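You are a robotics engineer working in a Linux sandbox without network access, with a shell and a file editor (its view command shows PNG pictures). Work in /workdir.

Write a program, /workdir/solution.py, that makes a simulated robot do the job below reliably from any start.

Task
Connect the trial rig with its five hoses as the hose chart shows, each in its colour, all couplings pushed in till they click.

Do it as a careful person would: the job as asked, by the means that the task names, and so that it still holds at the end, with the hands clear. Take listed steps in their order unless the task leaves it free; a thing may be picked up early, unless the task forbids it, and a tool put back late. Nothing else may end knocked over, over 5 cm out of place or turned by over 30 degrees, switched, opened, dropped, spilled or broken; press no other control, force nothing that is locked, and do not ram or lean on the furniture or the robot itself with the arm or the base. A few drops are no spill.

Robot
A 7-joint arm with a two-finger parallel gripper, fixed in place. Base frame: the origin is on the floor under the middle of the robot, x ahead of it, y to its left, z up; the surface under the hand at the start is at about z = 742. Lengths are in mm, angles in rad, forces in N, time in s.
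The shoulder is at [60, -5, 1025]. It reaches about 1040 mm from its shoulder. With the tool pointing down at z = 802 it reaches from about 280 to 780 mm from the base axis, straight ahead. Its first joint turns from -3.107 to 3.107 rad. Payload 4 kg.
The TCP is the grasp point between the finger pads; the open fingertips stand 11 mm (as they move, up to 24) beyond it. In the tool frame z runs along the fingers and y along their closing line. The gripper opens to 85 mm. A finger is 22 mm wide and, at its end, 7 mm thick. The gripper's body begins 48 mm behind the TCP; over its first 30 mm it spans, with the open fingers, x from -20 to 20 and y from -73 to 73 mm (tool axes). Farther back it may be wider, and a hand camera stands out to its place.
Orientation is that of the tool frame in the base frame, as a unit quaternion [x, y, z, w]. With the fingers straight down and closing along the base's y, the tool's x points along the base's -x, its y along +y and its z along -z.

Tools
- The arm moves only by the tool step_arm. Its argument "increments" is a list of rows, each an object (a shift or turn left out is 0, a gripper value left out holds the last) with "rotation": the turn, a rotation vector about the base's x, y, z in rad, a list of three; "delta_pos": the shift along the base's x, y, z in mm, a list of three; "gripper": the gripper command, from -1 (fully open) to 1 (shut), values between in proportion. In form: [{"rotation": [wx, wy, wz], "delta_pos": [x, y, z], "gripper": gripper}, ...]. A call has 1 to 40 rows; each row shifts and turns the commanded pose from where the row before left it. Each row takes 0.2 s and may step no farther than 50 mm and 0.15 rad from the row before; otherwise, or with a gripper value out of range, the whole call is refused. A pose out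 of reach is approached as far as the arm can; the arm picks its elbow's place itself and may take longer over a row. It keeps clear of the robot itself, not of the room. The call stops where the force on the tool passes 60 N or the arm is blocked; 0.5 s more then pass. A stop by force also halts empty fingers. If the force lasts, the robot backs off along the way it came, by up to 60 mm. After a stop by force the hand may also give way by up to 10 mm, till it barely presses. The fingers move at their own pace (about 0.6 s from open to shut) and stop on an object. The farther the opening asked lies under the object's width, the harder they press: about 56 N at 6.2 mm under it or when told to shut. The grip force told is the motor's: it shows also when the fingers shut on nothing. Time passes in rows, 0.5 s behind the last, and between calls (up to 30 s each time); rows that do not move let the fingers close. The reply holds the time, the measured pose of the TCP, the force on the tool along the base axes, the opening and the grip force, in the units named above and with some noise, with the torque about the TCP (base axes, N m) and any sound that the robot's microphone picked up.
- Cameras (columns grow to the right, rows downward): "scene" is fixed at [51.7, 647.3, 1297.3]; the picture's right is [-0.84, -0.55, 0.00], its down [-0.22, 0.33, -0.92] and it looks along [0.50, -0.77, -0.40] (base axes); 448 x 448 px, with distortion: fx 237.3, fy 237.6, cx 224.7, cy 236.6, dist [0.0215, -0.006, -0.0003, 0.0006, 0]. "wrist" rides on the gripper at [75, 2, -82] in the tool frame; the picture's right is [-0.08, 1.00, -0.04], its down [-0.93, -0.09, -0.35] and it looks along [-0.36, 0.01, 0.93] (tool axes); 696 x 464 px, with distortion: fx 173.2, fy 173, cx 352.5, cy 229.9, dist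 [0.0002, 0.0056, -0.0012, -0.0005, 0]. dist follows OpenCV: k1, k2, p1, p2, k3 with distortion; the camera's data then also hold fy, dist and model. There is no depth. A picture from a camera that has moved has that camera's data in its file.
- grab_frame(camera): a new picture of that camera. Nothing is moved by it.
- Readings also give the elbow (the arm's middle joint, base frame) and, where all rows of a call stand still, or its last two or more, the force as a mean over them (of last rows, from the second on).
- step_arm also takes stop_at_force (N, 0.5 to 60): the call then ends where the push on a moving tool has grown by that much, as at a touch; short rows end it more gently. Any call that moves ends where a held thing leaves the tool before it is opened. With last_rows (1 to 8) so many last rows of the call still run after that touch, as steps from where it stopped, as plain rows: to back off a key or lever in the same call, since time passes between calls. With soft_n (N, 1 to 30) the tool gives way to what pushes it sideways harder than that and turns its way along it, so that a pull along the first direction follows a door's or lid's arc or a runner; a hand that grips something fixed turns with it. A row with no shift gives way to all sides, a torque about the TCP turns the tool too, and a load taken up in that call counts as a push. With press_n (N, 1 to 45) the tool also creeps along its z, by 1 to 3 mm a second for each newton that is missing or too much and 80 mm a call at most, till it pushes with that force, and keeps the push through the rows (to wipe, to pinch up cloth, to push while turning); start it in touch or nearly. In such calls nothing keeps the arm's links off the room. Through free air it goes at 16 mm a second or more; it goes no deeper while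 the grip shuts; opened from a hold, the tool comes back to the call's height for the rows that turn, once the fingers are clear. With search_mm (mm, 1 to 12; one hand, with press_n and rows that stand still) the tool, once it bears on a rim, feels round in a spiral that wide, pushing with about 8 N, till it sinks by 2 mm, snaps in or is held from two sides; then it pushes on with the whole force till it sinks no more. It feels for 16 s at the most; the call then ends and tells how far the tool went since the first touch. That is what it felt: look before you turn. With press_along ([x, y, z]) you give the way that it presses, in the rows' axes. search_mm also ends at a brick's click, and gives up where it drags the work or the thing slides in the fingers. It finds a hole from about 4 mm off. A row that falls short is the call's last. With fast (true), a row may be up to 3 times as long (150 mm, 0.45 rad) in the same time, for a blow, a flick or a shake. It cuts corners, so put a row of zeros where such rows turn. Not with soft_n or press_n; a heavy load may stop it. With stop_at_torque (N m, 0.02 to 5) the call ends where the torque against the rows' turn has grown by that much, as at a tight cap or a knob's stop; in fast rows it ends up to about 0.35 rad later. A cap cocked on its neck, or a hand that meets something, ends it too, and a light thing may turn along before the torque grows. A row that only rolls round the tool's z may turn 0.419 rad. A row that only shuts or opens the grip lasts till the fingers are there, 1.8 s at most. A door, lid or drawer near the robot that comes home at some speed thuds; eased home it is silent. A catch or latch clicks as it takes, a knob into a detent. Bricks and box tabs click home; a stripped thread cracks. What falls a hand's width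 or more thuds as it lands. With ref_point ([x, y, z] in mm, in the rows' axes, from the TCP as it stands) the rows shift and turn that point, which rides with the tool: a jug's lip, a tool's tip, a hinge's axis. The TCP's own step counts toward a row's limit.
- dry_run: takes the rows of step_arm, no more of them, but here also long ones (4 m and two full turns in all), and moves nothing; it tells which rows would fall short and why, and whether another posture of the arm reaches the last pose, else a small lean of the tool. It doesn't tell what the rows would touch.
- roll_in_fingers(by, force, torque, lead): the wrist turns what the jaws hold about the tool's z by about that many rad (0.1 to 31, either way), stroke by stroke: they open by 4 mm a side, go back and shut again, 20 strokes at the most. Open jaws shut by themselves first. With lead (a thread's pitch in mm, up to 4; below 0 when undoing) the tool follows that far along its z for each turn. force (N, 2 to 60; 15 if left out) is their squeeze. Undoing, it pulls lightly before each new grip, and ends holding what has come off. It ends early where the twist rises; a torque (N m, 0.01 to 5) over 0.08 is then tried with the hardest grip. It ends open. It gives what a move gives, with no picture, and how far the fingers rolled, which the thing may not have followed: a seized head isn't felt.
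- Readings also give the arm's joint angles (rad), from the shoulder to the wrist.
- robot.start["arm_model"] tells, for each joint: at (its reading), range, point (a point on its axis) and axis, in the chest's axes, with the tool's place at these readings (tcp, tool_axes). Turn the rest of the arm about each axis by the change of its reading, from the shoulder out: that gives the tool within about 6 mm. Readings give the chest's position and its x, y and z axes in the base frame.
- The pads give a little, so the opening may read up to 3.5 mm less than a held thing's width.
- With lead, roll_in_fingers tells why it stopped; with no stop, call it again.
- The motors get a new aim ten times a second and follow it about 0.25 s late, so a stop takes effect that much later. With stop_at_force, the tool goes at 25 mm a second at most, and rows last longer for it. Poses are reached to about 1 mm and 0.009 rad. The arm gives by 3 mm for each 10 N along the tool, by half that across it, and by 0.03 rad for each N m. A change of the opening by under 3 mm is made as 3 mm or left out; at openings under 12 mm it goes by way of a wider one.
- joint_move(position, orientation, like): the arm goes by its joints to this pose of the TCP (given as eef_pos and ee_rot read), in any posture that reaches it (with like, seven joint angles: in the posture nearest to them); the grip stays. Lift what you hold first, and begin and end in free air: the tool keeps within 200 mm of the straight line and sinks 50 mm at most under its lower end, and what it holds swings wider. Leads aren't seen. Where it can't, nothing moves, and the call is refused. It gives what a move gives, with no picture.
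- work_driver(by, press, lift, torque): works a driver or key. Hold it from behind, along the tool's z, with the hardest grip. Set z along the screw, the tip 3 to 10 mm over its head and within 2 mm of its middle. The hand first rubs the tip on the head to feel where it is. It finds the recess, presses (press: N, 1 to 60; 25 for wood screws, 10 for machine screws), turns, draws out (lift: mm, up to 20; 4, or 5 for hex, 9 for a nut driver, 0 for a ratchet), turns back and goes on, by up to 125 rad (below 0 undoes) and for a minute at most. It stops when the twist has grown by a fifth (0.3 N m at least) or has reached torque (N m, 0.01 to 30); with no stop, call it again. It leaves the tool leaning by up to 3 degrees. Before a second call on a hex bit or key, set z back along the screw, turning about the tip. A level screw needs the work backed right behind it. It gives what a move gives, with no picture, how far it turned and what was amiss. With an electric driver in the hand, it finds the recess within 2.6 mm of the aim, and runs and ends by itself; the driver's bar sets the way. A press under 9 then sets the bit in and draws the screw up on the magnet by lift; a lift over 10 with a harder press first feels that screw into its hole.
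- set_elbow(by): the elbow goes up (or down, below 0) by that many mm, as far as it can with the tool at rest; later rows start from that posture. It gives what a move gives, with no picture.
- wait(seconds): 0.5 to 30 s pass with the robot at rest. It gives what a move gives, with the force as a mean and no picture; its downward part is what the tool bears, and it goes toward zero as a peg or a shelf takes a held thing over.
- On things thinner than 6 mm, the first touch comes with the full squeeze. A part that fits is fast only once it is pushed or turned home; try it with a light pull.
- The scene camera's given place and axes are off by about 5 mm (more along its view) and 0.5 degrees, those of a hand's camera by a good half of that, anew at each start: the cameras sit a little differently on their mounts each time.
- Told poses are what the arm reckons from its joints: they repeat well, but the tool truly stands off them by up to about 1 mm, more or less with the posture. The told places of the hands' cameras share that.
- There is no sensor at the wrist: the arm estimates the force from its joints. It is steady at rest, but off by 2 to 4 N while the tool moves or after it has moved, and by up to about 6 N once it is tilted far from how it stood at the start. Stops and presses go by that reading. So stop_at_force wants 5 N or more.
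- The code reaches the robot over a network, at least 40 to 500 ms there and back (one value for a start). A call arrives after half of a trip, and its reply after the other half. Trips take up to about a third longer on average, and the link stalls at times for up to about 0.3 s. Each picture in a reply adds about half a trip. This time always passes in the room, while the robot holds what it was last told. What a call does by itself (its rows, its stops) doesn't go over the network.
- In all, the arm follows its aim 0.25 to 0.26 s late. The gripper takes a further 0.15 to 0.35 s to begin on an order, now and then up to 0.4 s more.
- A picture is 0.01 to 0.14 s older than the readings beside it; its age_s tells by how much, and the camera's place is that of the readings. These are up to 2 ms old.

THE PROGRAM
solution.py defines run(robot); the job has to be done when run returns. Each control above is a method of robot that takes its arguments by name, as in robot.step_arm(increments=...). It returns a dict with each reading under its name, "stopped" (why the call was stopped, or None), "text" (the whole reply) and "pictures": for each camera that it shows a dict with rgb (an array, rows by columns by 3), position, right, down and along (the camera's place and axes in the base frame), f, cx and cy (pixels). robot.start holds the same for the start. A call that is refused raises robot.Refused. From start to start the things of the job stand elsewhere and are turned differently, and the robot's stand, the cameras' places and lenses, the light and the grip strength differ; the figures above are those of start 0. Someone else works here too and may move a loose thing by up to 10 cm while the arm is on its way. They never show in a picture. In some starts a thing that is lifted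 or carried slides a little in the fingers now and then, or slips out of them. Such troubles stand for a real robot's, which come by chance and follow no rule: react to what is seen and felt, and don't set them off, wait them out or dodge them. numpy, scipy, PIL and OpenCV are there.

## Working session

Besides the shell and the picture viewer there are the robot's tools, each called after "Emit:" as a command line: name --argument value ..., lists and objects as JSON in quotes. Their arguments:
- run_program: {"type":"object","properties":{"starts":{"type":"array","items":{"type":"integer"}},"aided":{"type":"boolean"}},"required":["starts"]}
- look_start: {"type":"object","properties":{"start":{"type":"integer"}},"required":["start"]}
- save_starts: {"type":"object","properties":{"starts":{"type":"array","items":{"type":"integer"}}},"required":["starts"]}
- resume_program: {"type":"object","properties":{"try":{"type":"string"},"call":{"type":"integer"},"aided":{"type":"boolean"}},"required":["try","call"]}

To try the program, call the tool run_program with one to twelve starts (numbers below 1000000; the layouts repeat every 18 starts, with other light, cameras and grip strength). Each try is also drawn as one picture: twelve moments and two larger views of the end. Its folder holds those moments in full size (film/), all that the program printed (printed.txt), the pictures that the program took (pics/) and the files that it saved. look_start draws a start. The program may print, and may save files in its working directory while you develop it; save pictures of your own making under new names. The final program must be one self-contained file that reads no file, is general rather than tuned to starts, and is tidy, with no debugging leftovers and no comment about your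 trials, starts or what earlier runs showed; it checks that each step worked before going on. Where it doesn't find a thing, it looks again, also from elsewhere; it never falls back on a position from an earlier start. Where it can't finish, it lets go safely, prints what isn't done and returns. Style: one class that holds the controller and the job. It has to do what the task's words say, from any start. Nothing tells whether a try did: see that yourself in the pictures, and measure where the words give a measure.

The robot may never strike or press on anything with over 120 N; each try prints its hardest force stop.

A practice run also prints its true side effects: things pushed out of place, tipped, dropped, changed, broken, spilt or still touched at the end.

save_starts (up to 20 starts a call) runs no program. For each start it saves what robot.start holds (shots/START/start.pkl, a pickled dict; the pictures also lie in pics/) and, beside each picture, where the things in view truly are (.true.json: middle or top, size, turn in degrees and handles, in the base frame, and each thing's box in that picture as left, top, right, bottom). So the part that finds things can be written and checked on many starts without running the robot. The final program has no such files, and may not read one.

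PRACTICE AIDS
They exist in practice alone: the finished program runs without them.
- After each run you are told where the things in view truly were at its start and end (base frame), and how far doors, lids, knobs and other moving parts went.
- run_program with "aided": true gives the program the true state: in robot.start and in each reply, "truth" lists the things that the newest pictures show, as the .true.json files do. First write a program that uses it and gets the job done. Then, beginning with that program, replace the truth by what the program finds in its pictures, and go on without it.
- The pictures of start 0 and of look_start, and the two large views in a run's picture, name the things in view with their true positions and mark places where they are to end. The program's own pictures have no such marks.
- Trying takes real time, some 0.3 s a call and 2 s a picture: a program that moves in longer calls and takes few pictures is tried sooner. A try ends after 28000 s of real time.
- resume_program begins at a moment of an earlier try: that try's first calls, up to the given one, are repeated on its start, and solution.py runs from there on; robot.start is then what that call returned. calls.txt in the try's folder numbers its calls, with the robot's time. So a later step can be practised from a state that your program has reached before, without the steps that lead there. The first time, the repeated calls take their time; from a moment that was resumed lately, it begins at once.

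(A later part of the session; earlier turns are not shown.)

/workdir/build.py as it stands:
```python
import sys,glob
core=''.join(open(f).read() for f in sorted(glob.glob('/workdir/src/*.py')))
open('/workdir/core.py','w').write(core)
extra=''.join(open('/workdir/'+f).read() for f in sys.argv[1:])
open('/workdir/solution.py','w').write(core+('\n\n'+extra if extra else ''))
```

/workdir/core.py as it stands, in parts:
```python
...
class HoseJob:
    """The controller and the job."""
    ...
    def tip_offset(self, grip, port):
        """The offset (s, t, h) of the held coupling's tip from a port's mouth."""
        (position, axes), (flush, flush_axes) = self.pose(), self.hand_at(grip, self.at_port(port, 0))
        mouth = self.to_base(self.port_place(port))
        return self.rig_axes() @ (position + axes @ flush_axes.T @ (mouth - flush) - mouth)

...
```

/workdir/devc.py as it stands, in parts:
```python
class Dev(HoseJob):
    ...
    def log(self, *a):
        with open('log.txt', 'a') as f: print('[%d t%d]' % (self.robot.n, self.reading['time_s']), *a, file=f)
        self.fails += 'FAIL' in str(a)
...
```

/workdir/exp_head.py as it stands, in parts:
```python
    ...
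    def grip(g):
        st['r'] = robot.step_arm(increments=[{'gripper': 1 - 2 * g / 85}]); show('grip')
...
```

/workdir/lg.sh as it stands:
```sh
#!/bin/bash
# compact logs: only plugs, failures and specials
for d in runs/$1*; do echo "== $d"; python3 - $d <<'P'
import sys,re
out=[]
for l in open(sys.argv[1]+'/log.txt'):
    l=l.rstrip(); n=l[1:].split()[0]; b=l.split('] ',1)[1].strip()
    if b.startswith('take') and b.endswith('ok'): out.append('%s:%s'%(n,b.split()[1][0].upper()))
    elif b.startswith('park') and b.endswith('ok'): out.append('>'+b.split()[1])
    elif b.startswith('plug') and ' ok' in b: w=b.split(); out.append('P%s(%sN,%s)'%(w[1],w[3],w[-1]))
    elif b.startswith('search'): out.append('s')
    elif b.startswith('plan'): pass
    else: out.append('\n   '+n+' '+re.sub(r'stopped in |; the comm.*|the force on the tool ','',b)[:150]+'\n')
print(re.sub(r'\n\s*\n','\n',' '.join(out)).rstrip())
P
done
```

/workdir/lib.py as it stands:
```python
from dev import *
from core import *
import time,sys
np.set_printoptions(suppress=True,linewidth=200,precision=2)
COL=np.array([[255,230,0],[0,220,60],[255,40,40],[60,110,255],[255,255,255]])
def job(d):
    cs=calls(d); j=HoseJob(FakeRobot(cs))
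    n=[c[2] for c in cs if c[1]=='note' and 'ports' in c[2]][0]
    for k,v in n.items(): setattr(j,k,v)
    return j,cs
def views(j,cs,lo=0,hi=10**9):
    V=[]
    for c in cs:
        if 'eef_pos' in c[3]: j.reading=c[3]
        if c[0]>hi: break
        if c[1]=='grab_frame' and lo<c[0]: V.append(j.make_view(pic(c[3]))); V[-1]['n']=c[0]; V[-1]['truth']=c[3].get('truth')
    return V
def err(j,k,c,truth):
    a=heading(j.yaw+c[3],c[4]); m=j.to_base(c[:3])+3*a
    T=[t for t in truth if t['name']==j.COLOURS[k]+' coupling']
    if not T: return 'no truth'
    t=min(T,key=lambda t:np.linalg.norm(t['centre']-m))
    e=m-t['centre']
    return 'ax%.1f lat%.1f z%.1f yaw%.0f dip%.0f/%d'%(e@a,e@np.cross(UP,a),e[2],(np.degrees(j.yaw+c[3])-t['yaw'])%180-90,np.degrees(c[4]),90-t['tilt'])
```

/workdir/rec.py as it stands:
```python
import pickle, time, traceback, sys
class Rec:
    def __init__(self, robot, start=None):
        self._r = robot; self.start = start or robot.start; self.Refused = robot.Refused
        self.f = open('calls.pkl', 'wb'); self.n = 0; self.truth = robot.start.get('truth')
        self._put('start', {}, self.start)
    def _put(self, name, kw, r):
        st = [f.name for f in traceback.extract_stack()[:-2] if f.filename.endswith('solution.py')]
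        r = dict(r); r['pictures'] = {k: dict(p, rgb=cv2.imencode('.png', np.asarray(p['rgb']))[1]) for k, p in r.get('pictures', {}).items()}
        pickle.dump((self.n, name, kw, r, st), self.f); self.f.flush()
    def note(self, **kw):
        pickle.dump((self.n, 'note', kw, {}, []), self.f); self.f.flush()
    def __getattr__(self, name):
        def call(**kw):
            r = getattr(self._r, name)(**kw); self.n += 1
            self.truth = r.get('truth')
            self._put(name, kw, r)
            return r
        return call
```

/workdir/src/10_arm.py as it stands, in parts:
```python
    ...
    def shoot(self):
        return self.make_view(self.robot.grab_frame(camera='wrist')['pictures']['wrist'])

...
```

```bash
cd /workdir && cat src/20_rig.py src/30_chart.py src/40_see.py
```

```text
    # ------------------------------------------------------------------ rig

    def ring_candidates(self, view):
        """Places at the ports' height of brass spots of a ring's size on a dark ground."""
        rgb = cv2.GaussianBlur(view['rgb'], (0, 0), 0.7)
        warmth = (rgb[..., 0] - rgb[..., 2]) / (rgb[..., 0] + rgb[..., 2] + 30)
        light = rgb[..., :2].mean(-1)
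        found = []
        for level in (0.22, 0.15, 0.08, 0.3):
            count, labels, stats, middles = cv2.connectedComponentsWithStats((warmth > level).astype(np.uint8))
            places = self.cast(view, middles, UP * (self.origin[2] + self.PORT_HEIGHT))
            for k in range(1, count):
                x, y, w, h, area = stats[k]
                depth = (places[k] - view['at']) @ view['axes'][2]
                radius = self.RING_RADIUS * view['lens'][0, 0] / max(depth, 1.0)
                if not (80 < depth < 900 and 0.8 < area / radius ** 2 < 5 and 1.4 < max(w, h) / radius < 4):
                    continue
                window = np.s_[max(y - 4, 0):y + h + 4, max(x - 4, 0):x + w + 4]
                spot = labels[window] == k
                around = ndimage.binary_dilation(spot, iterations=3) & ~ndimage.binary_dilation(spot)
                if (np.median(light[window][around]) < 0.85 * np.percentile(light[window][spot], 70)
                        and np.median(warmth[window][around]) < np.percentile(warmth[window][spot], 70) - 0.13
                        and all(np.linalg.norm(places[k] - other) > 15 for other in found)):
                    found.append(places[k])
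        return np.array(found).reshape(-1, 3)

    @staticmethod
    def longest_row(places):
        """The most places that lie well apart on one line."""
        best = places[:0]
        for a, b in itertools.combinations(places, 2):
            if not 80 < np.linalg.norm(b - a) < 720:
                continue
            along = unit(b - a)
            run = (places - a) @ along
            near = (np.abs(np.cross(along, places - a)[:, 2]) < 7) & (run > -1) & (run < (b - a) @ along + 1)
            row = places[near][np.argsort(run[near])]
            row = row[np.r_[True, np.diff(row @ along) > 35]]
            if len(row) > len(best):
                best = row
        return best

    def face_row(self, row):
        """Set the rig's frame by a row of ports; returns their s."""
        middle = row.mean(0)
        along = np.linalg.svd(row - middle)[2][0]
        ahead = np.cross(UP, along)
        ahead *= np.sign(ahead @ (middle - self.shoulder))
        self.yaw = np.arctan2(ahead[1], ahead[0])
        self.origin = middle - UP * self.PORT_HEIGHT
        self.origin = self.to_base([self.to_rig(row)[:, 0].min(), 0, 0])
        return np.sort(self.to_rig(row)[:, 0])

    def find_row(self):
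        """Find the row of ports roughly; returns their s, or None."""
        for swing in (0.0, -0.7, 0.6, -1.3, 1.2):
            self.move((np.array([*(390 * heading(swing + 0.25)[:2]), self.origin[2] + 270]), hand_axes(swing, 0.3)))
            row = self.longest_row(self.ring_candidates(self.shoot()))
            if len(row) < 5:
                continue
            span, seen = self.face_row(row)[-1], np.zeros((0, 3))
            for s in (span / 2, span / 2 - 200, span / 2 + 200, span / 2 - 330, span / 2 + 330):
                seen = np.vstack([seen, self.ring_candidates(self.look_from([s, 240, 270], pitch=0.4))])
                row = self.longest_row(seen[np.abs(self.to_rig(seen)[:, 1]) < 40])
                if len(row) == self.PORTS:
                    return self.face_row(row)
        return None

    def port_place(self, port):
        return np.array([self.ports[port], 0.0, self.port_height])

    def beside_rig(self, s):
        return (s > -self.UNIT_SIZE) & (s < self.ports[-1] + self.UNIT_SIZE)

    def sight_ring(self, view, port, reach):
        """The pixel of a port's middle, sought within reach mm of where it is expected, or None."""
        grid = np.arange(-reach - 15, reach + 15.1, 0.5)
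        across, up = np.meshgrid(grid, grid)
        place = self.port_place(port)
        pixels = self.project(view, self.to_base(place + np.stack([across, 0 * up, up], -1)))
        rim = self.project(view, self.to_base(place + [[-14, 0, 0], [14, 0, 0], [0, 0, -14], [0, 0, 14]]))
        size = np.linalg.svd([rim[1] - rim[0], rim[3] - rim[2]])[1][1]
        off_axis = unit(self.to_base(place) - view['at']) @ view['axes'][2]
        if size < 8 or off_axis < 0.66 or rim.min() < 2 or (rim > np.array(view['rgb'].shape[1::-1]) - 3).any():
            return None
        patch = self.sample(view['rgb'] @ np.float32([1.0, 0.3, -0.7]), pixels)
        radius = np.hypot(across, up)[2 * reach:-2 * reach, 2 * reach:-2 * reach]
        ring = np.float32((radius > self.BORE_RADIUS) & (radius < self.RING_RADIUS))
        match = cv2.matchTemplate(patch, cv2.GaussianBlur(ring, (0, 0), 30 / size), cv2.TM_CCOEFF_NORMED)
        i, k = np.unravel_index(match.argmax(), match.shape)
        if match[i, k] < 0.82 or not (0 < i < 4 * reach and 0 < k < 4 * reach):
            return None
        peak = [n + (a - c) / (2 * (a - 2 * b + c)) for n, (a, b, c) in
                ((k, match[i, k - 1:k + 2]), (i, match[i - 1:i + 2, k]))]
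        return self.project(view, self.to_base(place + [peak[0] / 2 - reach, 0, peak[1] / 2 - reach]))

    def adjust(self, views, reach):
        """Fit the rig's frame, the ports and the camera's mount to the rings in all views."""
        views = [self.mounted(view, self.eye_error) for view in views]
        sights = [{port: pixel for port in range(self.PORTS)
                   if (pixel := self.sight_ring(view, port, reach)) is not None} for view in views]
        guess = np.r_[np.zeros(6), self.origin, self.yaw, self.ports[1:]]
        spread = np.r_[[2.5] * 3, [0.005] * 3, [20.0] * 3, 0.05, [20.0] * (self.PORTS - 1)]

        def misses(x):
            values = guess + x * spread
            self.eye_error, self.origin, self.yaw = values[:6], values[6:9], values[9]
            self.ports = np.r_[0.0, values[10:]]
            middles = self.to_base([self.port_place(port) for port in range(self.PORTS)])
            return np.concatenate([0.3 * x] + [
                (self.project(self.mounted(view, self.eye_error), middles[list(seen)]) - list(seen.values())).ravel()
                for view, seen in zip(views, sights) if seen])

        left = misses(least_squares(misses, np.zeros(len(guess)), loss='soft_l1', f_scale=0.5).x)[len(guess):]
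        counts = [sum(port in seen for seen in sights) for port in range(self.PORTS)]
        return min(counts) >= 2 and np.median(np.abs(left)) < 0.7

    def find_rig(self):
        """Find the ports and measure them from many sides."""
        for lift in (0, 30, -20):
            self.ports = self.find_row()
            if self.ports is None:
                continue
            end = self.ports[-1]
            stations = [(end - 90, 150, 190, 0, 0.45, 0), (end - 30, 150, 210, 0.7, 0.45, 0),
                        (end - 260, 150, 210, -0.7, 0.45, 0), (end / 2, 120, 240, 0, 0.1, 0.45),
                        (end / 2, 190, 170, 0, 0.7, 0), (end / 2, 120, 240, 0, 0.1, -0.45),
                        (260, 150, 210, 0.7, 0.45, 0), (60, 150, 210, -0.7, 0.45, 0), (110, 150, 190, 0, 0.45, 0)]
            views = [self.look_from([s, t, h + lift], *turns) for s, t, h, *turns in stations]
            if [self.adjust(views, reach) for reach in (20, 12, 5)][-1]:
                self.gauge_size()
                return True
        return False

    def gauge_size(self):
        """The gap between the two ports of a unit tells the size of the parts, and so how high the ports are."""
        self.size = np.clip(np.sort(np.diff(self.ports))[:4].mean() / self.PORT_GAP, 0.92, 1.08)
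        rise = (self.size - 1) * (self.PORT_HEIGHT - self.SLEEVE_RADIUS)
        self.origin, self.port_height = self.origin - rise * UP, self.port_height + rise

    # ---------------------------------------------------------------- chart

    def scan_chart(self, view):
        """Scan the chart like a bar code. Returns the colours of each line that crosses all ten drawn hose ends."""
        s, h = np.meshgrid(np.arange(-250.0, self.ports[-1] + 250), np.arange(50.0, 800.0, 2))
        readings = []
        for slope in np.linspace(-0.06, 0.06, 7):
            plane = np.stack([s, np.full_like(s, -self.CHART_DISTANCE), h + slope * (s - s.mean())], -1)
            rgb = self.sample(view['rgb'], self.project(view, self.to_base(plane)))
            pale = cv2.GaussianBlur(rgb, (0, 0), 1).min(-1)
            outlines = cv2.findContours(np.uint8(pale > 0.7 * np.percentile(pale, 97)), cv2.RETR_EXTERNAL,
                                        cv2.CHAIN_APPROX_SIMPLE)[0]
            if not outlines:
                continue
            sheet = cv2.fillPoly(np.zeros(s.shape, np.uint8), [max(outlines, key=cv2.contourArea)], 1)
            sheet = cv2.erode(sheet, np.ones((7, 21)))
            rgb = cv2.blur(rgb, (3, 3)) + 10
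            ink = np.log(cv2.morphologyEx(rgb, cv2.MORPH_CLOSE, np.ones((1, 25))) / rgb)
            ink = ndimage.gaussian_filter1d(ink, 3, 1) * sheet[..., None]
            for line in ink[sheet.any(1)]:
                marks = line[find_peaks(line.mean(1), prominence=0.035, distance=14)[0]]
                colours = tuple(self.ink_colour(mark) for mark in marks)
                if sorted(colours) == sorted(2 * list(range(len(self.COLOURS)))):
                    readings.append(colours)
        return readings

    def ink_colour(self, ink):
        """The hose's colour that a mark stands for, from how much red, green and blue it takes from the paper."""
        if np.ptp(ink) < 0.08:
            return self.COLOURS.index('white')
        hue = np.arctan2(ink[1] - ink[2], ink[1] - ink[0])
        return int(np.abs(wrap(hue - np.radians(self.HUES))).argmin())

    def read_chart(self):
        """Set the two ports of each hose. Two pictures have to agree."""
        verdicts = []
        for shift, t, pitch in ((0, 0, 1.0), (60, -30, 1.1), (-60, -30, 1.1), (0, 80, 0.9), (150, 0, 1.2), (-150, 0, 1.2)):
            readings = self.scan_chart(self.look_from([self.ports[-1] / 2 + shift, t, 400], pitch=pitch))
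            verdict = max(readings, key=readings.count, default=None)
            if readings.count(verdict) < 4:
                continue
            if verdict in verdicts:
                self.links = [np.flatnonzero(np.array(verdict) == colour) for colour in range(len(self.COLOURS))]
                return True
            verdicts.append(verdict)
        return False

    # ---------------------------------------------------------------- hoses

    @staticmethod
    def finger_tip(opening):
        """How far the fingertips stand beyond the TCP."""
        return np.interp(opening, [0, 16, 32, 50, 70, 85], [23.5, 23.5, 23.0, 21.0, 16.0, 10.0])

    def clear_of_hand(self, view):
        """Mask of the pixels that the gripper doesn't hide."""
        rows, columns = view['rgb'].shape[:2]
        pixels = np.stack(np.meshgrid(np.arange(1.5, columns, 4), np.arange(1.5, rows, 4)), -1)
        position, axes = view['hand']
        points = self.cast(view, pixels, position + 11 * axes[:, 0], axes[:, 0])
        ahead = (points - view['at']) @ view['axes'][2] > 0
        _, y, z = ((points - position) @ axes).T
        y, back, half = np.abs(y), self.finger_tip(view['opening']) - z, view['opening'] / 2
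        hand = (z < -42) | ((back > -2) & (y > 0.62 * half - 1) & ((y < half + 17) | (back > 36)))
        clear = np.uint8(~(hand & ahead)).reshape(pixels.shape[:2])
        clear = cv2.resize(cv2.erode(clear, np.ones((3, 3))), (columns, rows), interpolation=cv2.INTER_NEAREST)
        clear[:3] = 0
        return clear.astype(np.float32)

    def classify(self, view):
        """The view with maps (0 to 255) of how much each pixel looks like each hose, like brass and like the bench.

        Hues are taken against the bench's own colour, which takes out the cast of light and camera.
        """
        def ramp(value, low, high):
            return np.clip((value - low) / (high - low), 0, 1)

        rgb = cv2.GaussianBlur(view['rgb'], (0, 0), 0.6) + 10
        seen = self.clear_of_hand(view)
        tint = np.log(rgb[..., [0, 2]] / rgb[..., 1:2])
        strip = np.stack(np.meshgrid(np.arange(-150, self.ports[-1] + 250, 6), np.arange(20, 200, 6), [0]), -1)[:, :, 0]
        pixels = self.project(view, self.to_base(strip))
        on_bench = self.sample(seen, pixels) > 0.99
        if on_bench.sum() > 50:
            self.bench_colour = np.median(self.sample(np.dstack([tint, rgb[..., 0]]), pixels)[on_bench], 0)
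        tint -= self.bench_colour[:2]
        strength, hue = cv2.cartToPolar(tint[..., 0].copy(), tint[..., 1].copy(), angleInDegrees=True)
        lit = ramp(rgb.max(-1), 40, 65)

        def hued(middle, width, low, high, soft=10):
            return ramp(np.abs((hue - middle + 180) % 360 - 180), width + soft, width) * ramp(strength, low, high) * lit

        light = rgb[..., 0] / self.bench_colour[2]
        pale = np.minimum(rgb[..., 0], 1.15 * rgb[..., 1])
        ground = cv2.medianBlur(np.uint8(np.clip(pale, 0, 255)), 61).astype(np.float32)
        ground = np.maximum(ground, 0.9 * self.bench_colour[2])
        white = (ramp(pale / ground, 1.12, 1.34) * ramp(strength, 0.46, 0.34)
                 * ramp(tint[..., 0] - tint[..., 1], -0.04, 0.05))
        gloss = 10 * np.clip(light - 1.5, -0.4, 0.6)  # yellow and brass are close in hue, but yellow is brighter
        yellow, green, red, blue = self.HUES
        maps = [hued(yellow + gloss, 11, 0.28, 0.5, 8) * (1 - white), hued(green, 22, 0.2, 0.55),
                hued(red, 22, 0.25, 0.7), hued(blue, 24, 0.13, 0.34), white, hued(303 + gloss, 14, 0.25, 0.55),
                ramp(strength, 0.16, 0.1) * ramp(light, 0.45, 0.6), np.ones_like(seen)]
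        return dict(view, rgb=None, maps=np.dstack([np.uint8(255 * seen * layer + 0.5) for layer in maps]))

    def carve(self, views, low, high):
        """Rebuild the hoses over the bench from s = low to high out of several views.

        Returns the grid's corner, a volume per colour that is high inside that hose, and a map of the bare bench.
        """
        corner = np.array([low, -80.0, self.LEVELS[0]])
        s, t = np.meshgrid(np.arange(low, high, self.CELL), np.arange(corner[1], 410, self.CELL))
        sheets = []
        for view in views:
            maps = view['maps'].copy()
            maps[..., self.BRASS] = maps[..., self.SEEN] - maps[..., :self.BENCH].max(-1)
            lookup = cv2.initUndistortRectifyMap(view['lens'], view['dist'], None, view['lens'], maps.shape[1::-1],
                                                 cv2.CV_32FC2)[0]
            lookup[np.linalg.norm(lookup - view['lens'][:2, 2], axis=-1) > 1.35 * view['lens'][0, 0]] = -9
            sheets.append([self.sample(np.ascontiguousarray(half), lookup) for half in np.dsplit(maps, 2)])
        volumes, bench = np.zeros((len(self.COLOURS), len(self.LEVELS), *s.shape), np.uint8), None
        for layer, level in enumerate(self.LEVELS):
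            sums = np.zeros((2, *s.shape, 4), np.uint16)
            for view, halves in zip(views, sheets):
                start = self.to_base([corner[0], corner[1], level]) - view['at']
                warp = view['lens'] @ view['axes'] @ np.column_stack([*(self.CELL * self.rig_axes()[:2]), start])
                for total, half in zip(sums, halves):
                    total += cv2.warpPerspective(half, warp, s.shape[::-1], flags=cv2.INTER_LINEAR | cv2.WARP_INVERSE_MAP)
            *hits, misses, bare, seen = np.float32(cv2.split(sums[0]) + cv2.split(sums[1])) / 255
            volumes[:, layer] = [255 * hit / (hit + 1.5 * misses + 0.7) for hit in hits]
            if level == 0:
                bench = bare / np.maximum(seen, 1)
        volumes[..., (t < 4) & self.beside_rig(s)] = 0
        return corner, volumes, bench

    def coupling_score(self, views, poses):
        """How well couplings with these poses (s, t, h, turn, dip) explain the views, 1 at best."""
        middle = self.to_base(poses[:, :3])
        axis = heading(self.yaw + poses[:, 3], poses[:, 4])
        half, radius = self.SLEEVE_HALF, self.SLEEVE_RADIUS
        total, weight = 0.0, 20.0
        for view in views:
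            ray = unit(middle - view['at'])
            side = np.cross(axis, ray)
            slant = np.clip((axis * ray).sum(1) / np.linalg.norm(side, axis=1), -2, 2)
            front = half + np.where(slant > 0, radius, 3.5) * slant
            rear = -half + np.where(slant > 0, 5.0, radius) * slant
            tip, end = self.NOSE + 2 * np.abs(slant), half + 5.3 * np.abs(slant)
            # along the axis, across it, weight of the hose's colour, weight of brass
            probes = [(a, b, w, 0) for a in (-9, -4.5, 0, 4.5, 9) for b, w in
                      ((0, 1), (radius - 1.4, 1), (1.4 - radius, 1), (radius + 1.6, -1), (-radius - 1.6, -1))]
            probes += [(way * (end + a), b, w, 0) for way in (-1, 1) for b in (-6, 6) for a, w in ((-2, 1), (2.5, -1))]
            probes += [(front - 2, 0, 1, 0), (rear + 2, 0, 1, 0), (front + 2.5, 0, -1, 1), (rear - 2.5, 0, -1, 1),
                       ((front + tip) / 2, 0, 0, 1.5), (tip - 2.5, 0, -1, 1.5), (tip + 3, 0, -1, -1.5),
                       (-self.TAIL - 5, 0, 1.5, 0), (-self.TAIL - 10, 0, 1.5, 0)]
            along = np.stack([np.broadcast_to(probe[0], slant.shape) for probe in probes], 1)
            across, own, brass = np.array([probe[1:] for probe in probes], float).T
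            points = middle[:, None] + along[..., None] * axis[:, None] + across[:, None] * unit(side)[:, None]
            found = self.sample(view['probe'], self.project(view, points)) / 255
            sharpness = np.minimum(view['lens'][0, 0] / np.linalg.norm(middle - view['at'], axis=1), 1.3) / 0.7
            sharpness = sharpness ** 2 / (1 + 0.5 * slant ** 2)
            total = total + sharpness * (found[..., 0] @ own + found[..., 1] @ brass)
            weight = weight + sharpness * (found[..., 2] @ (np.maximum(own, 0) + np.maximum(brass, 0)))
        return total / weight

    def probed(self, view, colour):
        """The view made ready for coupling_score: where the colour is, where brass is, and what is not hidden."""
        maps = view['maps']
        hidden = np.delete(maps[..., :self.BRASS], colour, -1).max(-1) * (1 - maps[..., self.BRASS] / 255)
        return dict(view, probe=np.dstack([maps[..., [colour, self.BRASS]], np.uint8(maps[..., self.SEEN] - 0.7 * hidden)]))

    def views_of(self, views, place):
        """The nearest views that show a place."""
        point = self.to_base(place)
        return [view for view in sorted(views, key=lambda view: np.linalg.norm(view['at'] - point))
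                if unit(point - view['at']) @ view['axes'][2] > 0.6
                and self.sample(view['maps'][..., self.SEEN], self.project(view, point[None, None]))[0, 0] > 127][:5]

    def refine_coupling(self, views, pose):
        """The best pose near a given one, and its score."""
        random = np.random.default_rng(0)
        pose, scatter = np.array(pose, float), np.diag([3.0, 3.0, 3.0, 0.15, 0.15])
        for _ in range(12):
            tries = pose + random.standard_normal((160, 5)) @ scatter.T
            best = tries[np.argsort(-self.coupling_score(views, tries))[:20]]
            scatter = np.linalg.cholesky(0.7 * (best - pose).T @ (best - pose) / len(best) + 0.2 * scatter @ scatter.T)
            pose = best.mean(0)
        pose[3] = wrap(pose[3])
        return pose, self.coupling_score(views, pose[None])[0]

    def find_couplings(self, views, corner, volume):
        """Poses and scores of what may be a hose's couplings, the surest first."""
        thick = ndimage.gaussian_filter(np.maximum(volume - 0.3, 0), 2.2)
        peaks = np.argwhere((thick == ndimage.maximum_filter(thick, (9, 5, 5))) & (thick > 0.15))
        peaks = sorted(peaks, key=lambda peak: -thick[tuple(peak)])[:5]
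        tries = np.array(list(itertools.product((-7, 0, 7), (-7, 0, 7), [0], np.arange(24) * np.pi / 12,
                                                (-0.4, 0, 0.4, 0.8))))
        found = []
        for peak in peaks:
            place = corner + self.CELL * peak[::-1]
            near = self.views_of(views, place)
            if len(near) < 2:
                continue
            poses = tries + np.r_[place, 0, 0]
            scores = self.coupling_score(near, poses)
            for _ in range(3):
                start = poses[scores.argmax()]
                found.append(self.refine_coupling(near, start))
                alike = np.abs(wrap(poses[:, 3] - start[3])) < 1.0
                scores[alike & (np.linalg.norm(poses[:, :2] - start[:2], axis=1) < 12)] = -1
        kept = []
        for pose, score in sorted(found, key=lambda entry: -entry[1]):
            if score > 0.42 and all(np.linalg.norm(pose[:3] - other[:3]) > 13 for other in kept):
                kept.append(np.r_[pose, score])
        return kept

    @staticmethod
    def axis_of(pose):
        """The way that a coupling of pose (s, t, h, turn, dip) points, in the rig's frame."""
        return heading(pose[..., 3], pose[..., 4])[..., [1, 0, 2]] * [-1, -1, 1]

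    def along(self, pose, distance):
        """Places on a coupling's axis, counted from the middle of its sleeve toward its nose."""
        return pose[:3] + np.multiply.outer(distance, self.axis_of(pose))

    def trace(self, corner, volume, start, goal=None):
        """Follow a hose from one coupling's tail, to the other's if that is known. Returns poses that point to start."""
        stride, count = self.STRIDE, round(self.HOSE_LENGTH / self.STRIDE)
        volume = ndimage.gaussian_filter(volume, 0.6)
        bends = np.array(list(itertools.product(np.linspace(-0.4, 0.4, 9), (-0.15, 0, 0.15))))
        paths, merit = np.r_[self.along(start, -self.TAIL), start[3:5]][None, None], np.zeros(1)
        best, best_merit = paths[0], -np.inf
        for done in range(1, count + (1 if goal is None else 7)):
            parent = np.repeat(np.arange(len(paths)), len(bends))
            poses, bend = paths[parent, -1], np.tile(bends, (len(paths), 1))
            poses[:, 3:] += bend
            poses[:, :3] -= stride * self.axis_of(poses)
            inside = ndimage.map_coordinates(volume, ((poses[:, :3] - corner) / self.CELL).T[::-1], order=1, mode='nearest')
            merit = merit[parent] + inside - 0.6 - 3 * (bend ** 2).sum(1) - 0.001 * np.abs(poses[:, 2] - 3)
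            rank = merit
            if goal is not None:
                gap = np.linalg.norm(poses[:, :3] - self.along(goal, -self.TAIL), axis=1)
                rank = merit - 0.1 * np.maximum(gap - stride * (count + 6 - done), 0)
            order = np.argsort(-rank)
            cells = np.round(poses[order, :4] / [2.5, 2.5, 2.5, 0.2]) @ [1, 1e3, 1e6, 1e9]
            keep = order[np.sort(np.unique(cells, return_index=True)[1])[:400]]
            paths, merit = np.concatenate([paths[parent[keep]], poses[keep, None]], 1), merit[keep]
            if done >= count - (0 if goal is None else 6):
                final = merit if goal is None else merit - 0.3 * gap[keep] - 3 * self.axis_of(poses[keep]) @ self.axis_of(goal)
                if final.max() > best_merit:
                    best, best_merit = paths[final.argmax()], final.max()
        return best

    def find_hose(self, views, colour, corner, volume):
        """The ends of a hose. Each has the hose's body as balls (s, t, h, radius), counted from its own nose."""
        volume = volume / np.float32(255)
        poses = self.find_couplings([self.probed(view, colour) for view in views], corner, volume)
        if not poses:
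            return []
        for pair in itertools.combinations(poses[:3], 2):
            path = self.trace(corner, volume, *pair)
            if np.linalg.norm(path[-1, :3] - self.along(pair[1], -self.TAIL)) < 10:
                whole = True
                break
        else:
            pair, whole = [pose for pose in poses[:2] if pose[5] > 0.5], False
            path = self.trace(corner, volume, poses[0])
        heads = [np.column_stack([self.along(pose, self.OUTLINE[0]), self.OUTLINE[1]]) for pose in pair]
        hose = np.column_stack([path[:, :3], np.full(len(path), self.HOSE_RADIUS)])
        body = np.vstack(heads[:1] + [hose] + [head[::-1] for head in heads[1:]])
        curl = path[-1, 3] - path[0, 3]
        return [{'colour': colour, 'pose': self.rested(pose), 'body': body[::way], 'side': way * np.copysign(1, curl),
                 'whole': whole, 'plain': whole and 1.6 < abs(curl) < 4.6, 'port': self.port_of(pose)}
                for pose, way in zip(pair, (1, -1))]

    def rested(self, pose):
        """A coupling's pose, put straight into its port or flat on the bench if it is seen nearly so."""
        (s, t, h, turn, dip), port = pose[:5], self.port_of(pose)
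        if port is not None:
            return np.array([self.ports[port], t, self.port_height, 0, 0])
        if h < self.SLEEVE_RADIUS + self.SLEEVE_HALF * abs(dip) + 3.5 and abs(dip) < 0.25:
            dip -= np.clip(dip, -0.06, 0.035)
            h = self.SLEEVE_RADIUS + self.SLEEVE_HALF * abs(dip)
        return np.array([s, t, h, turn, dip])

    def port_of(self, pose):
        """The port in which a coupling's nose is, or None."""
        port = int(np.abs(self.ports - pose[0]).argmin())
        off_seat = np.linalg.norm(pose[:3] - self.port_place(port) - [0, self.SLEEVE_HALF, 0])
        return port if off_seat < (20 if port in self.clicked else 13) else None

    def survey(self, low, high):
        """Look over the bench from s = low to high and note how the hoses lie."""
        self.take_posture()
        stations = np.linspace(low, high, int((high - low) / 90) + 2) + self.random.uniform(-20, 20)
        stations = [([s, 265, 250], 0.05) for s in stations[::2]] + [([s, 115, 240], -0.1) for s in stations[1::2][::-1]]
        views = [self.classify(self.look_from(place, pitch=pitch, opening=self.WIDE)) for place, pitch in stations]
        corner, volumes, bench = self.carve(views, low - 200, high + 300)
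        s, t = (corner[k] + self.CELL * np.arange(bench.shape[1 - k]) for k in (0, 1))
        self.bench_span = np.sort(np.r_[s[bench[(t > 30) & (t < 220)].mean(0) > 0.5], self.ports])[[0, -1]]
        volumes[..., (s < self.bench_span[0]) | (s > self.bench_span[1])] = 0
        self.ends = [end for colour, volume in enumerate(volumes) for end in self.find_hose(views, colour, corner, volume)]
        self.bodies = {end['colour']: end['body'] for end in self.ends}
```

```bash
cd /workdir; ./lg.sh 018; ls; ls runs
```

```text
== runs/018_start10
55:Y >40 88:R >810 127:G P1(29N,7) 177:G P4(22N,5) 221:R P2(28N,7) 271:R P5(34N,10) 318:Y P0(30N,8) 367:Y >56 398:Y >56 
   425 STOP row 9: changed by as much as was asked
   425 take yellow [81. 25.  8.] [-0.49  0.  ] shi -3.0 beh 0.0 lea 0.4 ope 20.2 gap -3.8 wid -1.0 F0 FAIL row 9: changed by as much as was asked
   449 STOP row 9: changed by as much as was asked
   449 take yellow [81. 23.  8.] [-0.42  0.  ] shi -9.0 beh 0.0 lea 0.3 ope 20.2 gap -4.0 wid -1.0 F0 FAIL row 9: changed by as much as was asked
 477:Y 
   519 plug 3 peak 51 FAIL None 35
   522 STOP row 6: changed by as much as was asked
   522 park 56 30.0 FAIL row 6: changed by as much as was asked
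 550:Y >55 581:Y 
   594 dabs 2 True [ 0.2 -5.7  2.1]
 P3(36N,11) 633:B P8(27N,6) 677:B P6(23N,5) 717:W 
   737 STOP row 1: the arm was blocked
   747 STOP row 1: the arm was blocked
   756 STOP row 1: the arm was blocked
   765 STOP row 1: the arm was blocked
   774 STOP row 1: the arm was blocked
   783 STOP row 1: the arm was blocked
   792 STOP row 1: the arm was blocked
   800 STOP row 4: changed by as much as was asked
   800 plug 9 peak 31 FAIL row 4: changed by as much as was asked
 830:W P9(27N,6) 867:W P7(33N,8)
== runs/018_start11
55:G >775 94:Y 
   96 STOP SHORT [1.396, 1.192, 1.037, 0.534, -3.061, -2.051, -1.777]
   96 park -46 70 FAIL None
   97 HEARD thud
   98 STOP SHORT [1.393, 1.192, 1.033, 0.52, -3.06, -2.061, -1.775]
 128:Y >44 165:R P4(33N,7) 216:R P1(30N,6) 264:G P2(28N,6) 315:G P5(30N,6) 358:Y 
   360 STOP SHORT [1.278, 1.166, 0.792, 0.504, -3.063, -2.054, -1.969]
   360 park 46 70 FAIL None
   361 HEARD thud
   362 STOP SHORT [1.272, 1.169, 0.789, 0.485, -3.063, -2.066, -1.967]
 390:Y P0(30N,7) 438:Y P3(27N,5) 478:W >675 513:B P8(30N,6) 560:B P6(29N,6) 603:W P9(36N,15) 659:W P7(30N,6)
== runs/018_start12
55:Y >-45 90:R >698 127:G P4(36N,15) 184:G P1(31N,8) 232:R P2(30N,8) 283:R P5(34N,10) 330:Y P0(34N,12) 383:Y P3(29N,7) 426:W >720 463:B P6(35N,10) 513:B P8(35N,11) 561:W P9(33N,8) 610:W P7(34N,10)
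== runs/018_start13
55:Y >40 88:R >600 121:G P4(22N,6) 165:G P1(27N,8) 209:R P2(34N,10) 258:R P5(25N,6) 299:Y P0(28N,8) 348:Y P3(28N,7) 390:B >595 423:W >730 460:B P6(27N,6) 508:B P8(26N,6) 553:W P9(25N,5) 601:W P7(25N,6)
== runs/018_start16
55:G >765 94:R >921 135:W >404 176:B P4(33N,9) 232:B P1(33N,9) 285:W >397 326:G P2(36N,15) 388:G P5(26N,5) 436:Y >620 477:Y 
   480 STOP SHORT [-0.712, -0.136, -0.785, 1.915, -0.143, 0.878, -3.051]
   481 STOP SHORT [-0.71, -0.134, -0.785, 1.915, -0.143, 0.876, -3.051]
   482 STOP SHORT [-0.71, -0.136, -0.785, 1.915, -0.143, 0.876, -3.051]
   483 STOP SHORT [-0.71, -0.136, -0.785, 1.915, -0.143, 0.876, -3.051]
   484 STOP SHORT [-0.71, -0.136, -0.785, 1.915, -0.143, 0.878, -3.051]
   485 STOP SHORT [-0.71, -0.136, -0.785, 1.915, -0.143, 0.878, -3.051]
   486 STOP SHORT [-0.71, -0.136, -0.785, 1.915, -0.143, 0.878, -3.051]
   487 STOP SHORT [-0.71, -0.136, -0.785, 1.915, -0.143, 0.876, -3.051]
   488 STOP SHORT [-0.71, -0.136, -0.785, 1.915, -0.143, 0.878, -3.051]
   488 plug 0 peak 26 FAIL None 93
   489 STOP SHORT [-0.71, -0.136, -0.785, 1.915, -0.143, 0.878, -3.051]
   489 park 539 70 FAIL None
   490 HEARD thud
 524:Y >545 563:Y P0(32N,8) 618:Y P3(27N,6) 665:W >675 704:R P6(31N,6) 754:R P8(26N,5) 794:W P9(25N,5) 839:W P7(25N,5)
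== runs/018_start17
55:Y >45 88:B >475 121:G >120 154:R >815 193:G P4(28N,6) 241:G P1(29N,6) 287:B P2(28N,6) 336:B P5(31N,6) 381:Y P0(28N,6) 430:Y P3(35N,10) 479:R P6(31N,6) 527:R P8(36N,15) 578:W P9(35N,15) 634:W P7(34N,7)
== runs/018_start2
55:Y >-50 90:Y >-51 125:G >679 162:R >907 203:W 
   208 STOP row 8: changed by as much as was asked
   208 park 422 70 FAIL row 8: changed by as much as was asked
   236 survey: not whole ['blue']
 272:W >535 313:W >632 354:W >317 395:B P4(30N,6) 447:B P1(35N,10) 501:W >397 542:G P2(34N,10) 599:G P5(35N,8) 650:Y P0(35N,16) 713:Y >56 750:Y P3(35N,10) 801:R P6(34N,8) 853:R P8(35N,9) 898:W P9(33N,11) 950:W P7(26N,5)
== runs/018_start3
77:G >720 112:Y >845 152:R >-40 193:G 
   210 STOP row 2: the held thing left the tool
   211 plug 1 peak 25 FAIL None 7
 245:G 
   260 STOP row 4: changed by as much as was asked
   260 plug 4 peak 14 FAIL row 4: changed by as much as was asked
 294:G P4(11N,4) 332:G P1(15N,4) 378:R 
   394 STOP row 4: changed by as much as was asked
   394 plug 2 peak 20 FAIL row 4: changed by as much as was asked
 428:R 
   443 dabs 2 True [-0.1 -6.9  1. ]
 P2(13N,4) 481:R P5(12N,4) 526:Y 
   548 dabs 3 True [-0.3 -3.8 -2.2]
   555 plug 0 peak 23 FAIL None 7
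   556 STOP row 2: the held thing left the tool
   556 park 850 70 FAIL row 2: the held thing left the tool
 592:Y 
   609 STOP row 4: changed by as much as was asked
   609 plug 0 peak 18 FAIL row 4: changed by as much as was asked
== runs/018_start5
55:G >855 94:Y >915 136:B P4(34N,10) 193:B P1(29N,8) 245:R P2(34N,10) 302:R P5(33N,10) 355:Y P0(33N,16) 419:Y P3(30N,7) 467:G P6(35N,10) 521:G P8(29N,6) 564:W P9(23N,5) 609:W P7(32N,7)
== runs/018_start6

   47 survey: not whole ['yellow']
 55:G >855 
   86 survey: not whole ['yellow']
 94:R >235 
   125 survey: not whole ['yellow']
 133:R >235 
   164 survey: not whole ['yellow']
 172:R >235 211:R >315 
   242 survey: not whole ['yellow']
 250:B >485 289:B P4(20N,4) 
   330 survey: not whole ['yellow', 'red']
   358 survey: not whole ['yellow']
 366:B P1(13N,3) 
   403 survey: not whole ['yellow', 'red']
 439:G P2(13N,3) 
   479 survey: not whole ['yellow', 'red']
   507 survey: not whole ['yellow', 'red']
 515:G P5(25N,5) 
   549 survey: not whole ['yellow']
 557:Y >-45 594:Y P0(13N,3) 640:Y 
   653 plug 3 peak 14 FAIL None 6
   656 STOP row 6: changed by as much as was asked
   656 park 54 30.0 FAIL row 6: changed by as much as was asked
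 686:Y P3(18N,4) 728:R 
   728 plug 6 peak 18 FAIL None 34
 >395 763:R P8(13N,3) 807:R P6(13N,3) 847:W P9(17N,4) 891:W P7(15N,4)
build.py
core.py
dev.py
devc.py
e1.py
e2.py
e3.py
e4.py
ed.py
exp.py
exp_head.py
ih.py
lg.sh
lib.py
mkres.py
pics
pv.py
rec.py
runs
sh.py
sh2.py
shots
solution.py
sq.py
src
src_016
src_018
start0
state.py
sv.py
t1.py
t10.py
t11.py
t12.py
t13.py
t14.py
t15.py
t16.py
t17.py
t18.py
t19.py
t2.py
t20.py
t21.py
t22.py
t23.py
t24.py
t25.py
t3.py
t4.py
t5.py
t6.py
t7.py
t8.py
t9.py
tq.py
v
008_start0
008_start1
008_start13
008_start22
008_start26
008_start28
015_start0
015_start4
015_start8
015_start9
016_start1
016_start10
016_start11
016_start12
016_start13
016_start14
016_start15
016_start2
016_start3
016_start5
016_start6
016_start7
017_start10
017_start12
017_start5
017_start6
018_start10
018_start11
018_start12
018_start13
018_start16
018_start17
018_start2
018_start3
018_start5
018_start6
```

```bash
cd /workdir && cat > e5.py <<'E'
class E5(Dev):
    ROUNDS = 32
    MAXF = 12
    forced = ()
    def take(self, grip):
        ok = super().take(grip)
        if ok and grip['radius'] > 8:
            self.shoot(); self.robot.note(inhand='taken', grip=grip)
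        return ok
    def carry(self, grip, *poses, **kw):
        last = kw.get('pace') == 5 and kw.get('stop_at_force') == 15
        if last:
            self.shoot(); self.robot.note(inhand='hop', grip=grip)
        ok = super().carry(grip, *poses, **kw)
        if last:
            self.shoot(); self.robot.note(inhand='port', grip=grip)
        return ok
    def push_home(self, grip, port):
        if port in (0, 4, 9) and port not in self.forced:
            self.forced += (port,); self.PUSHES = ((9.0, 0.0),); self.log('    forced stuck'); self.fails -= 1
        ok = super().push_home(grip, port)
        self.PUSHES = HoseJob.PUSHES
        if not self.click_heard: self.log('    stays', ok, np.round(self.tip_offset(grip, port), 1))
        return ok
def run(robot):
    t = time.time(); j = E5(Rec(robot))
    try: j.run()
    except KeyboardInterrupt: print('aborted')
    print('clicked', len(j.clicked), 'parked', len(j.parked), 'misses', len(j.misses), 'wall', round(time.time() - t))
E
python3 - <<'E'
import re
s=open('/workdir/rec.py').read()
s=s.replace("""            r = getattr(self._r, name)(**kw); self.n += 1
""","""            try: r = getattr(self._r, name)(**kw); self.n += 1
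            except self.Refused as e:
                with open('log.txt', 'a') as f: print('[%d t0]' % self.n, 'REFUSED', name, str(e)[:100], file=f)
                raise
""")
open('/workdir/rec.py','w').write(s)
E
python3 build.py rec.py devc.py e5.py && python3 -c "import solution" && cat t25.py && python3 t25.py 018 2>&1 | tail -70
```

```text
from lib import *
import glob
for d in sorted(glob.glob('runs/%s*'%sys.argv[1])):
    j,cs=job(d); out=[]
    for c in cs:
        if c[1]=='note' and 'survey' in c[2]:
            for k,v in c[2].items():
                if k!='survey': setattr(j,k,v)
        if c[1]=='note' and 'take' in c[2]:
            g=c[2]['grip']; nxt=[x for x in cs if x[0]==c[0]+1 and x[1]!='note']
            if nxt and 'park' in nxt[0][4]: out.append('%d:%s%+d>%d'%(c[0],j.COLOURS[g['end']['colour']][0],g['end']['side'],j.free_place(g)[0]))
    print(d[5:],' '.join(out))
018_start10 55:y-1>40 88:r-1>810 367:y-1>55 398:y-1>55 550:y-1>53
018_start11 55:g-1>775 94:y+1>-46 128:y-1>44 358:y-1>46 478:w-1>675
018_start12 55:y+1>700 90:r+1>697 426:w-1>720
018_start13 55:y-1>40 88:r+1>599 390:b+1>595 423:w+1>730
018_start16 55:g-1>765 94:r-1>920 135:w-1>409 285:w+1>396 436:y-1>619 524:y+1>545 665:w-1>675
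018_start17 55:y-1>45 88:b-1>475 121:g+1>120 154:r-1>815
018_start2 55:y+1>-50 90:y+1>-51 125:g+1>678 162:r-1>906 203:w-1>421 272:w-1>535 313:w-1>651 354:w+1>322 501:w+1>397 713:y-1>54
018_start3 77:g+1>720 112:y+1>-45 152:r+1>-45
018_start5 55:g-1>855 94:y+1>915
018_start6 55:g-1>855 94:r+1>-110 133:r+1>540 172:r+1>550 211:r-1>640 250:b-1>485 557:y+1>-45 728:r+1>395
```

```bash
cd /workdir && cat sv.py; python3 sv.py 018_start6:40:130 && python3 - <<'E'
from lib import *
j,cs=job('runs/018_start6')
for c in cs:
    if c[1]=='note' and 'survey' in c[2] and c[0]<130: print(c[0],c[2]['bench_span'],[(e['colour'],np.round(e['pose'][:2]),e['whole']) for e in c[2]['ends']])
E
```

```text
from lib import *
def draw(j,n,grip=None,lo=-160,hi=1000):
    im=np.full((340,hi-lo,3),50,np.uint8); o=np.array([lo,-20])
    cv2.line(im,(0,20),(2000,20),(110,110,110)); cv2.line(im,(0,285),(2000,285),(110,110,110))
    for k,s in enumerate(j.ports): cv2.circle(im,(int(s-lo),12),6,(0,255,0) if k in n['clicked'] else (160,120,0),-1)
    B=np.vstack([np.c_[b,np.full(len(b),c)] for c,b in n['bodies'].items()])
    for b in B[np.argsort(B[:,2])]:
        cv2.circle(im,tuple((b[:2]-o).astype(int).tolist()),int(round(b[3])),(COL[int(b[4])]*np.clip(.55+b[2]/80,.3,1)).tolist(),-1)
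    if grip is not None: cv2.circle(im,tuple((j.along(grip['pose'],grip['shift'])[:2]-o).astype(int).tolist()),18,(255,0,255),2)
    return im
if __name__=='__main__':
  ims=[];lab=[]
  for a in sys.argv[1:]:
    d,lo,hi=a.split(':'); j,cs=job('runs/'+d); N=[c for c in cs if c[1]=='note']
    for i,c in enumerate(N):
        if 'survey' in c[2] and int(lo)<=c[0]<=int(hi):
            ims.append(draw(j,c[2],N[i+1][2].get('grip') if i+1<len(N) else None)); lab.append(d[4:]+':%d'%c[0])
  sheet(ims,3,fn='v/b.png',scale=0.42,labels=lab)
47 [-260.  980.] [(0, array([ 56., 223.]), False), (0, array([ -3., 220.]), False), (1, array([139.,  58.]), True), (1, array([72., 68.]), True), (2, array([244.,  69.]), True), (2, array([343., 101.]), True), (3, array([483.,  58.]), True), (3, array([461.,  49.]), True), (4, array([654.,  33.]), True), (4, array([590.,  75.]), True)]
86 [-230. 1056.] [(0, array([ 56., 222.]), False), (0, array([ -3., 220.]), False), (1, array([795.,  83.]), True), (1, array([856.,  70.]), True), (2, array([244.,  69.]), True), (2, array([343., 101.]), True), (3, array([483.,  58.]), True), (3, array([461.,  49.]), True), (4, array([654.,  32.]), True), (4, array([590.,  75.]), True)]
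125 [-230. 1056.] [(0, array([ 56., 222.]), False), (0, array([ -2., 220.]), False), (1, array([795.,  83.]), True), (1, array([856.,  70.]), True), (2, array([235.,  70.]), True), (2, array([314.,  79.]), True), (3, array([483.,  58.]), True), (3, array([461.,  49.]), True), (4, array([655.,  33.]), True), (4, array([590.,  75.]), True)]
```

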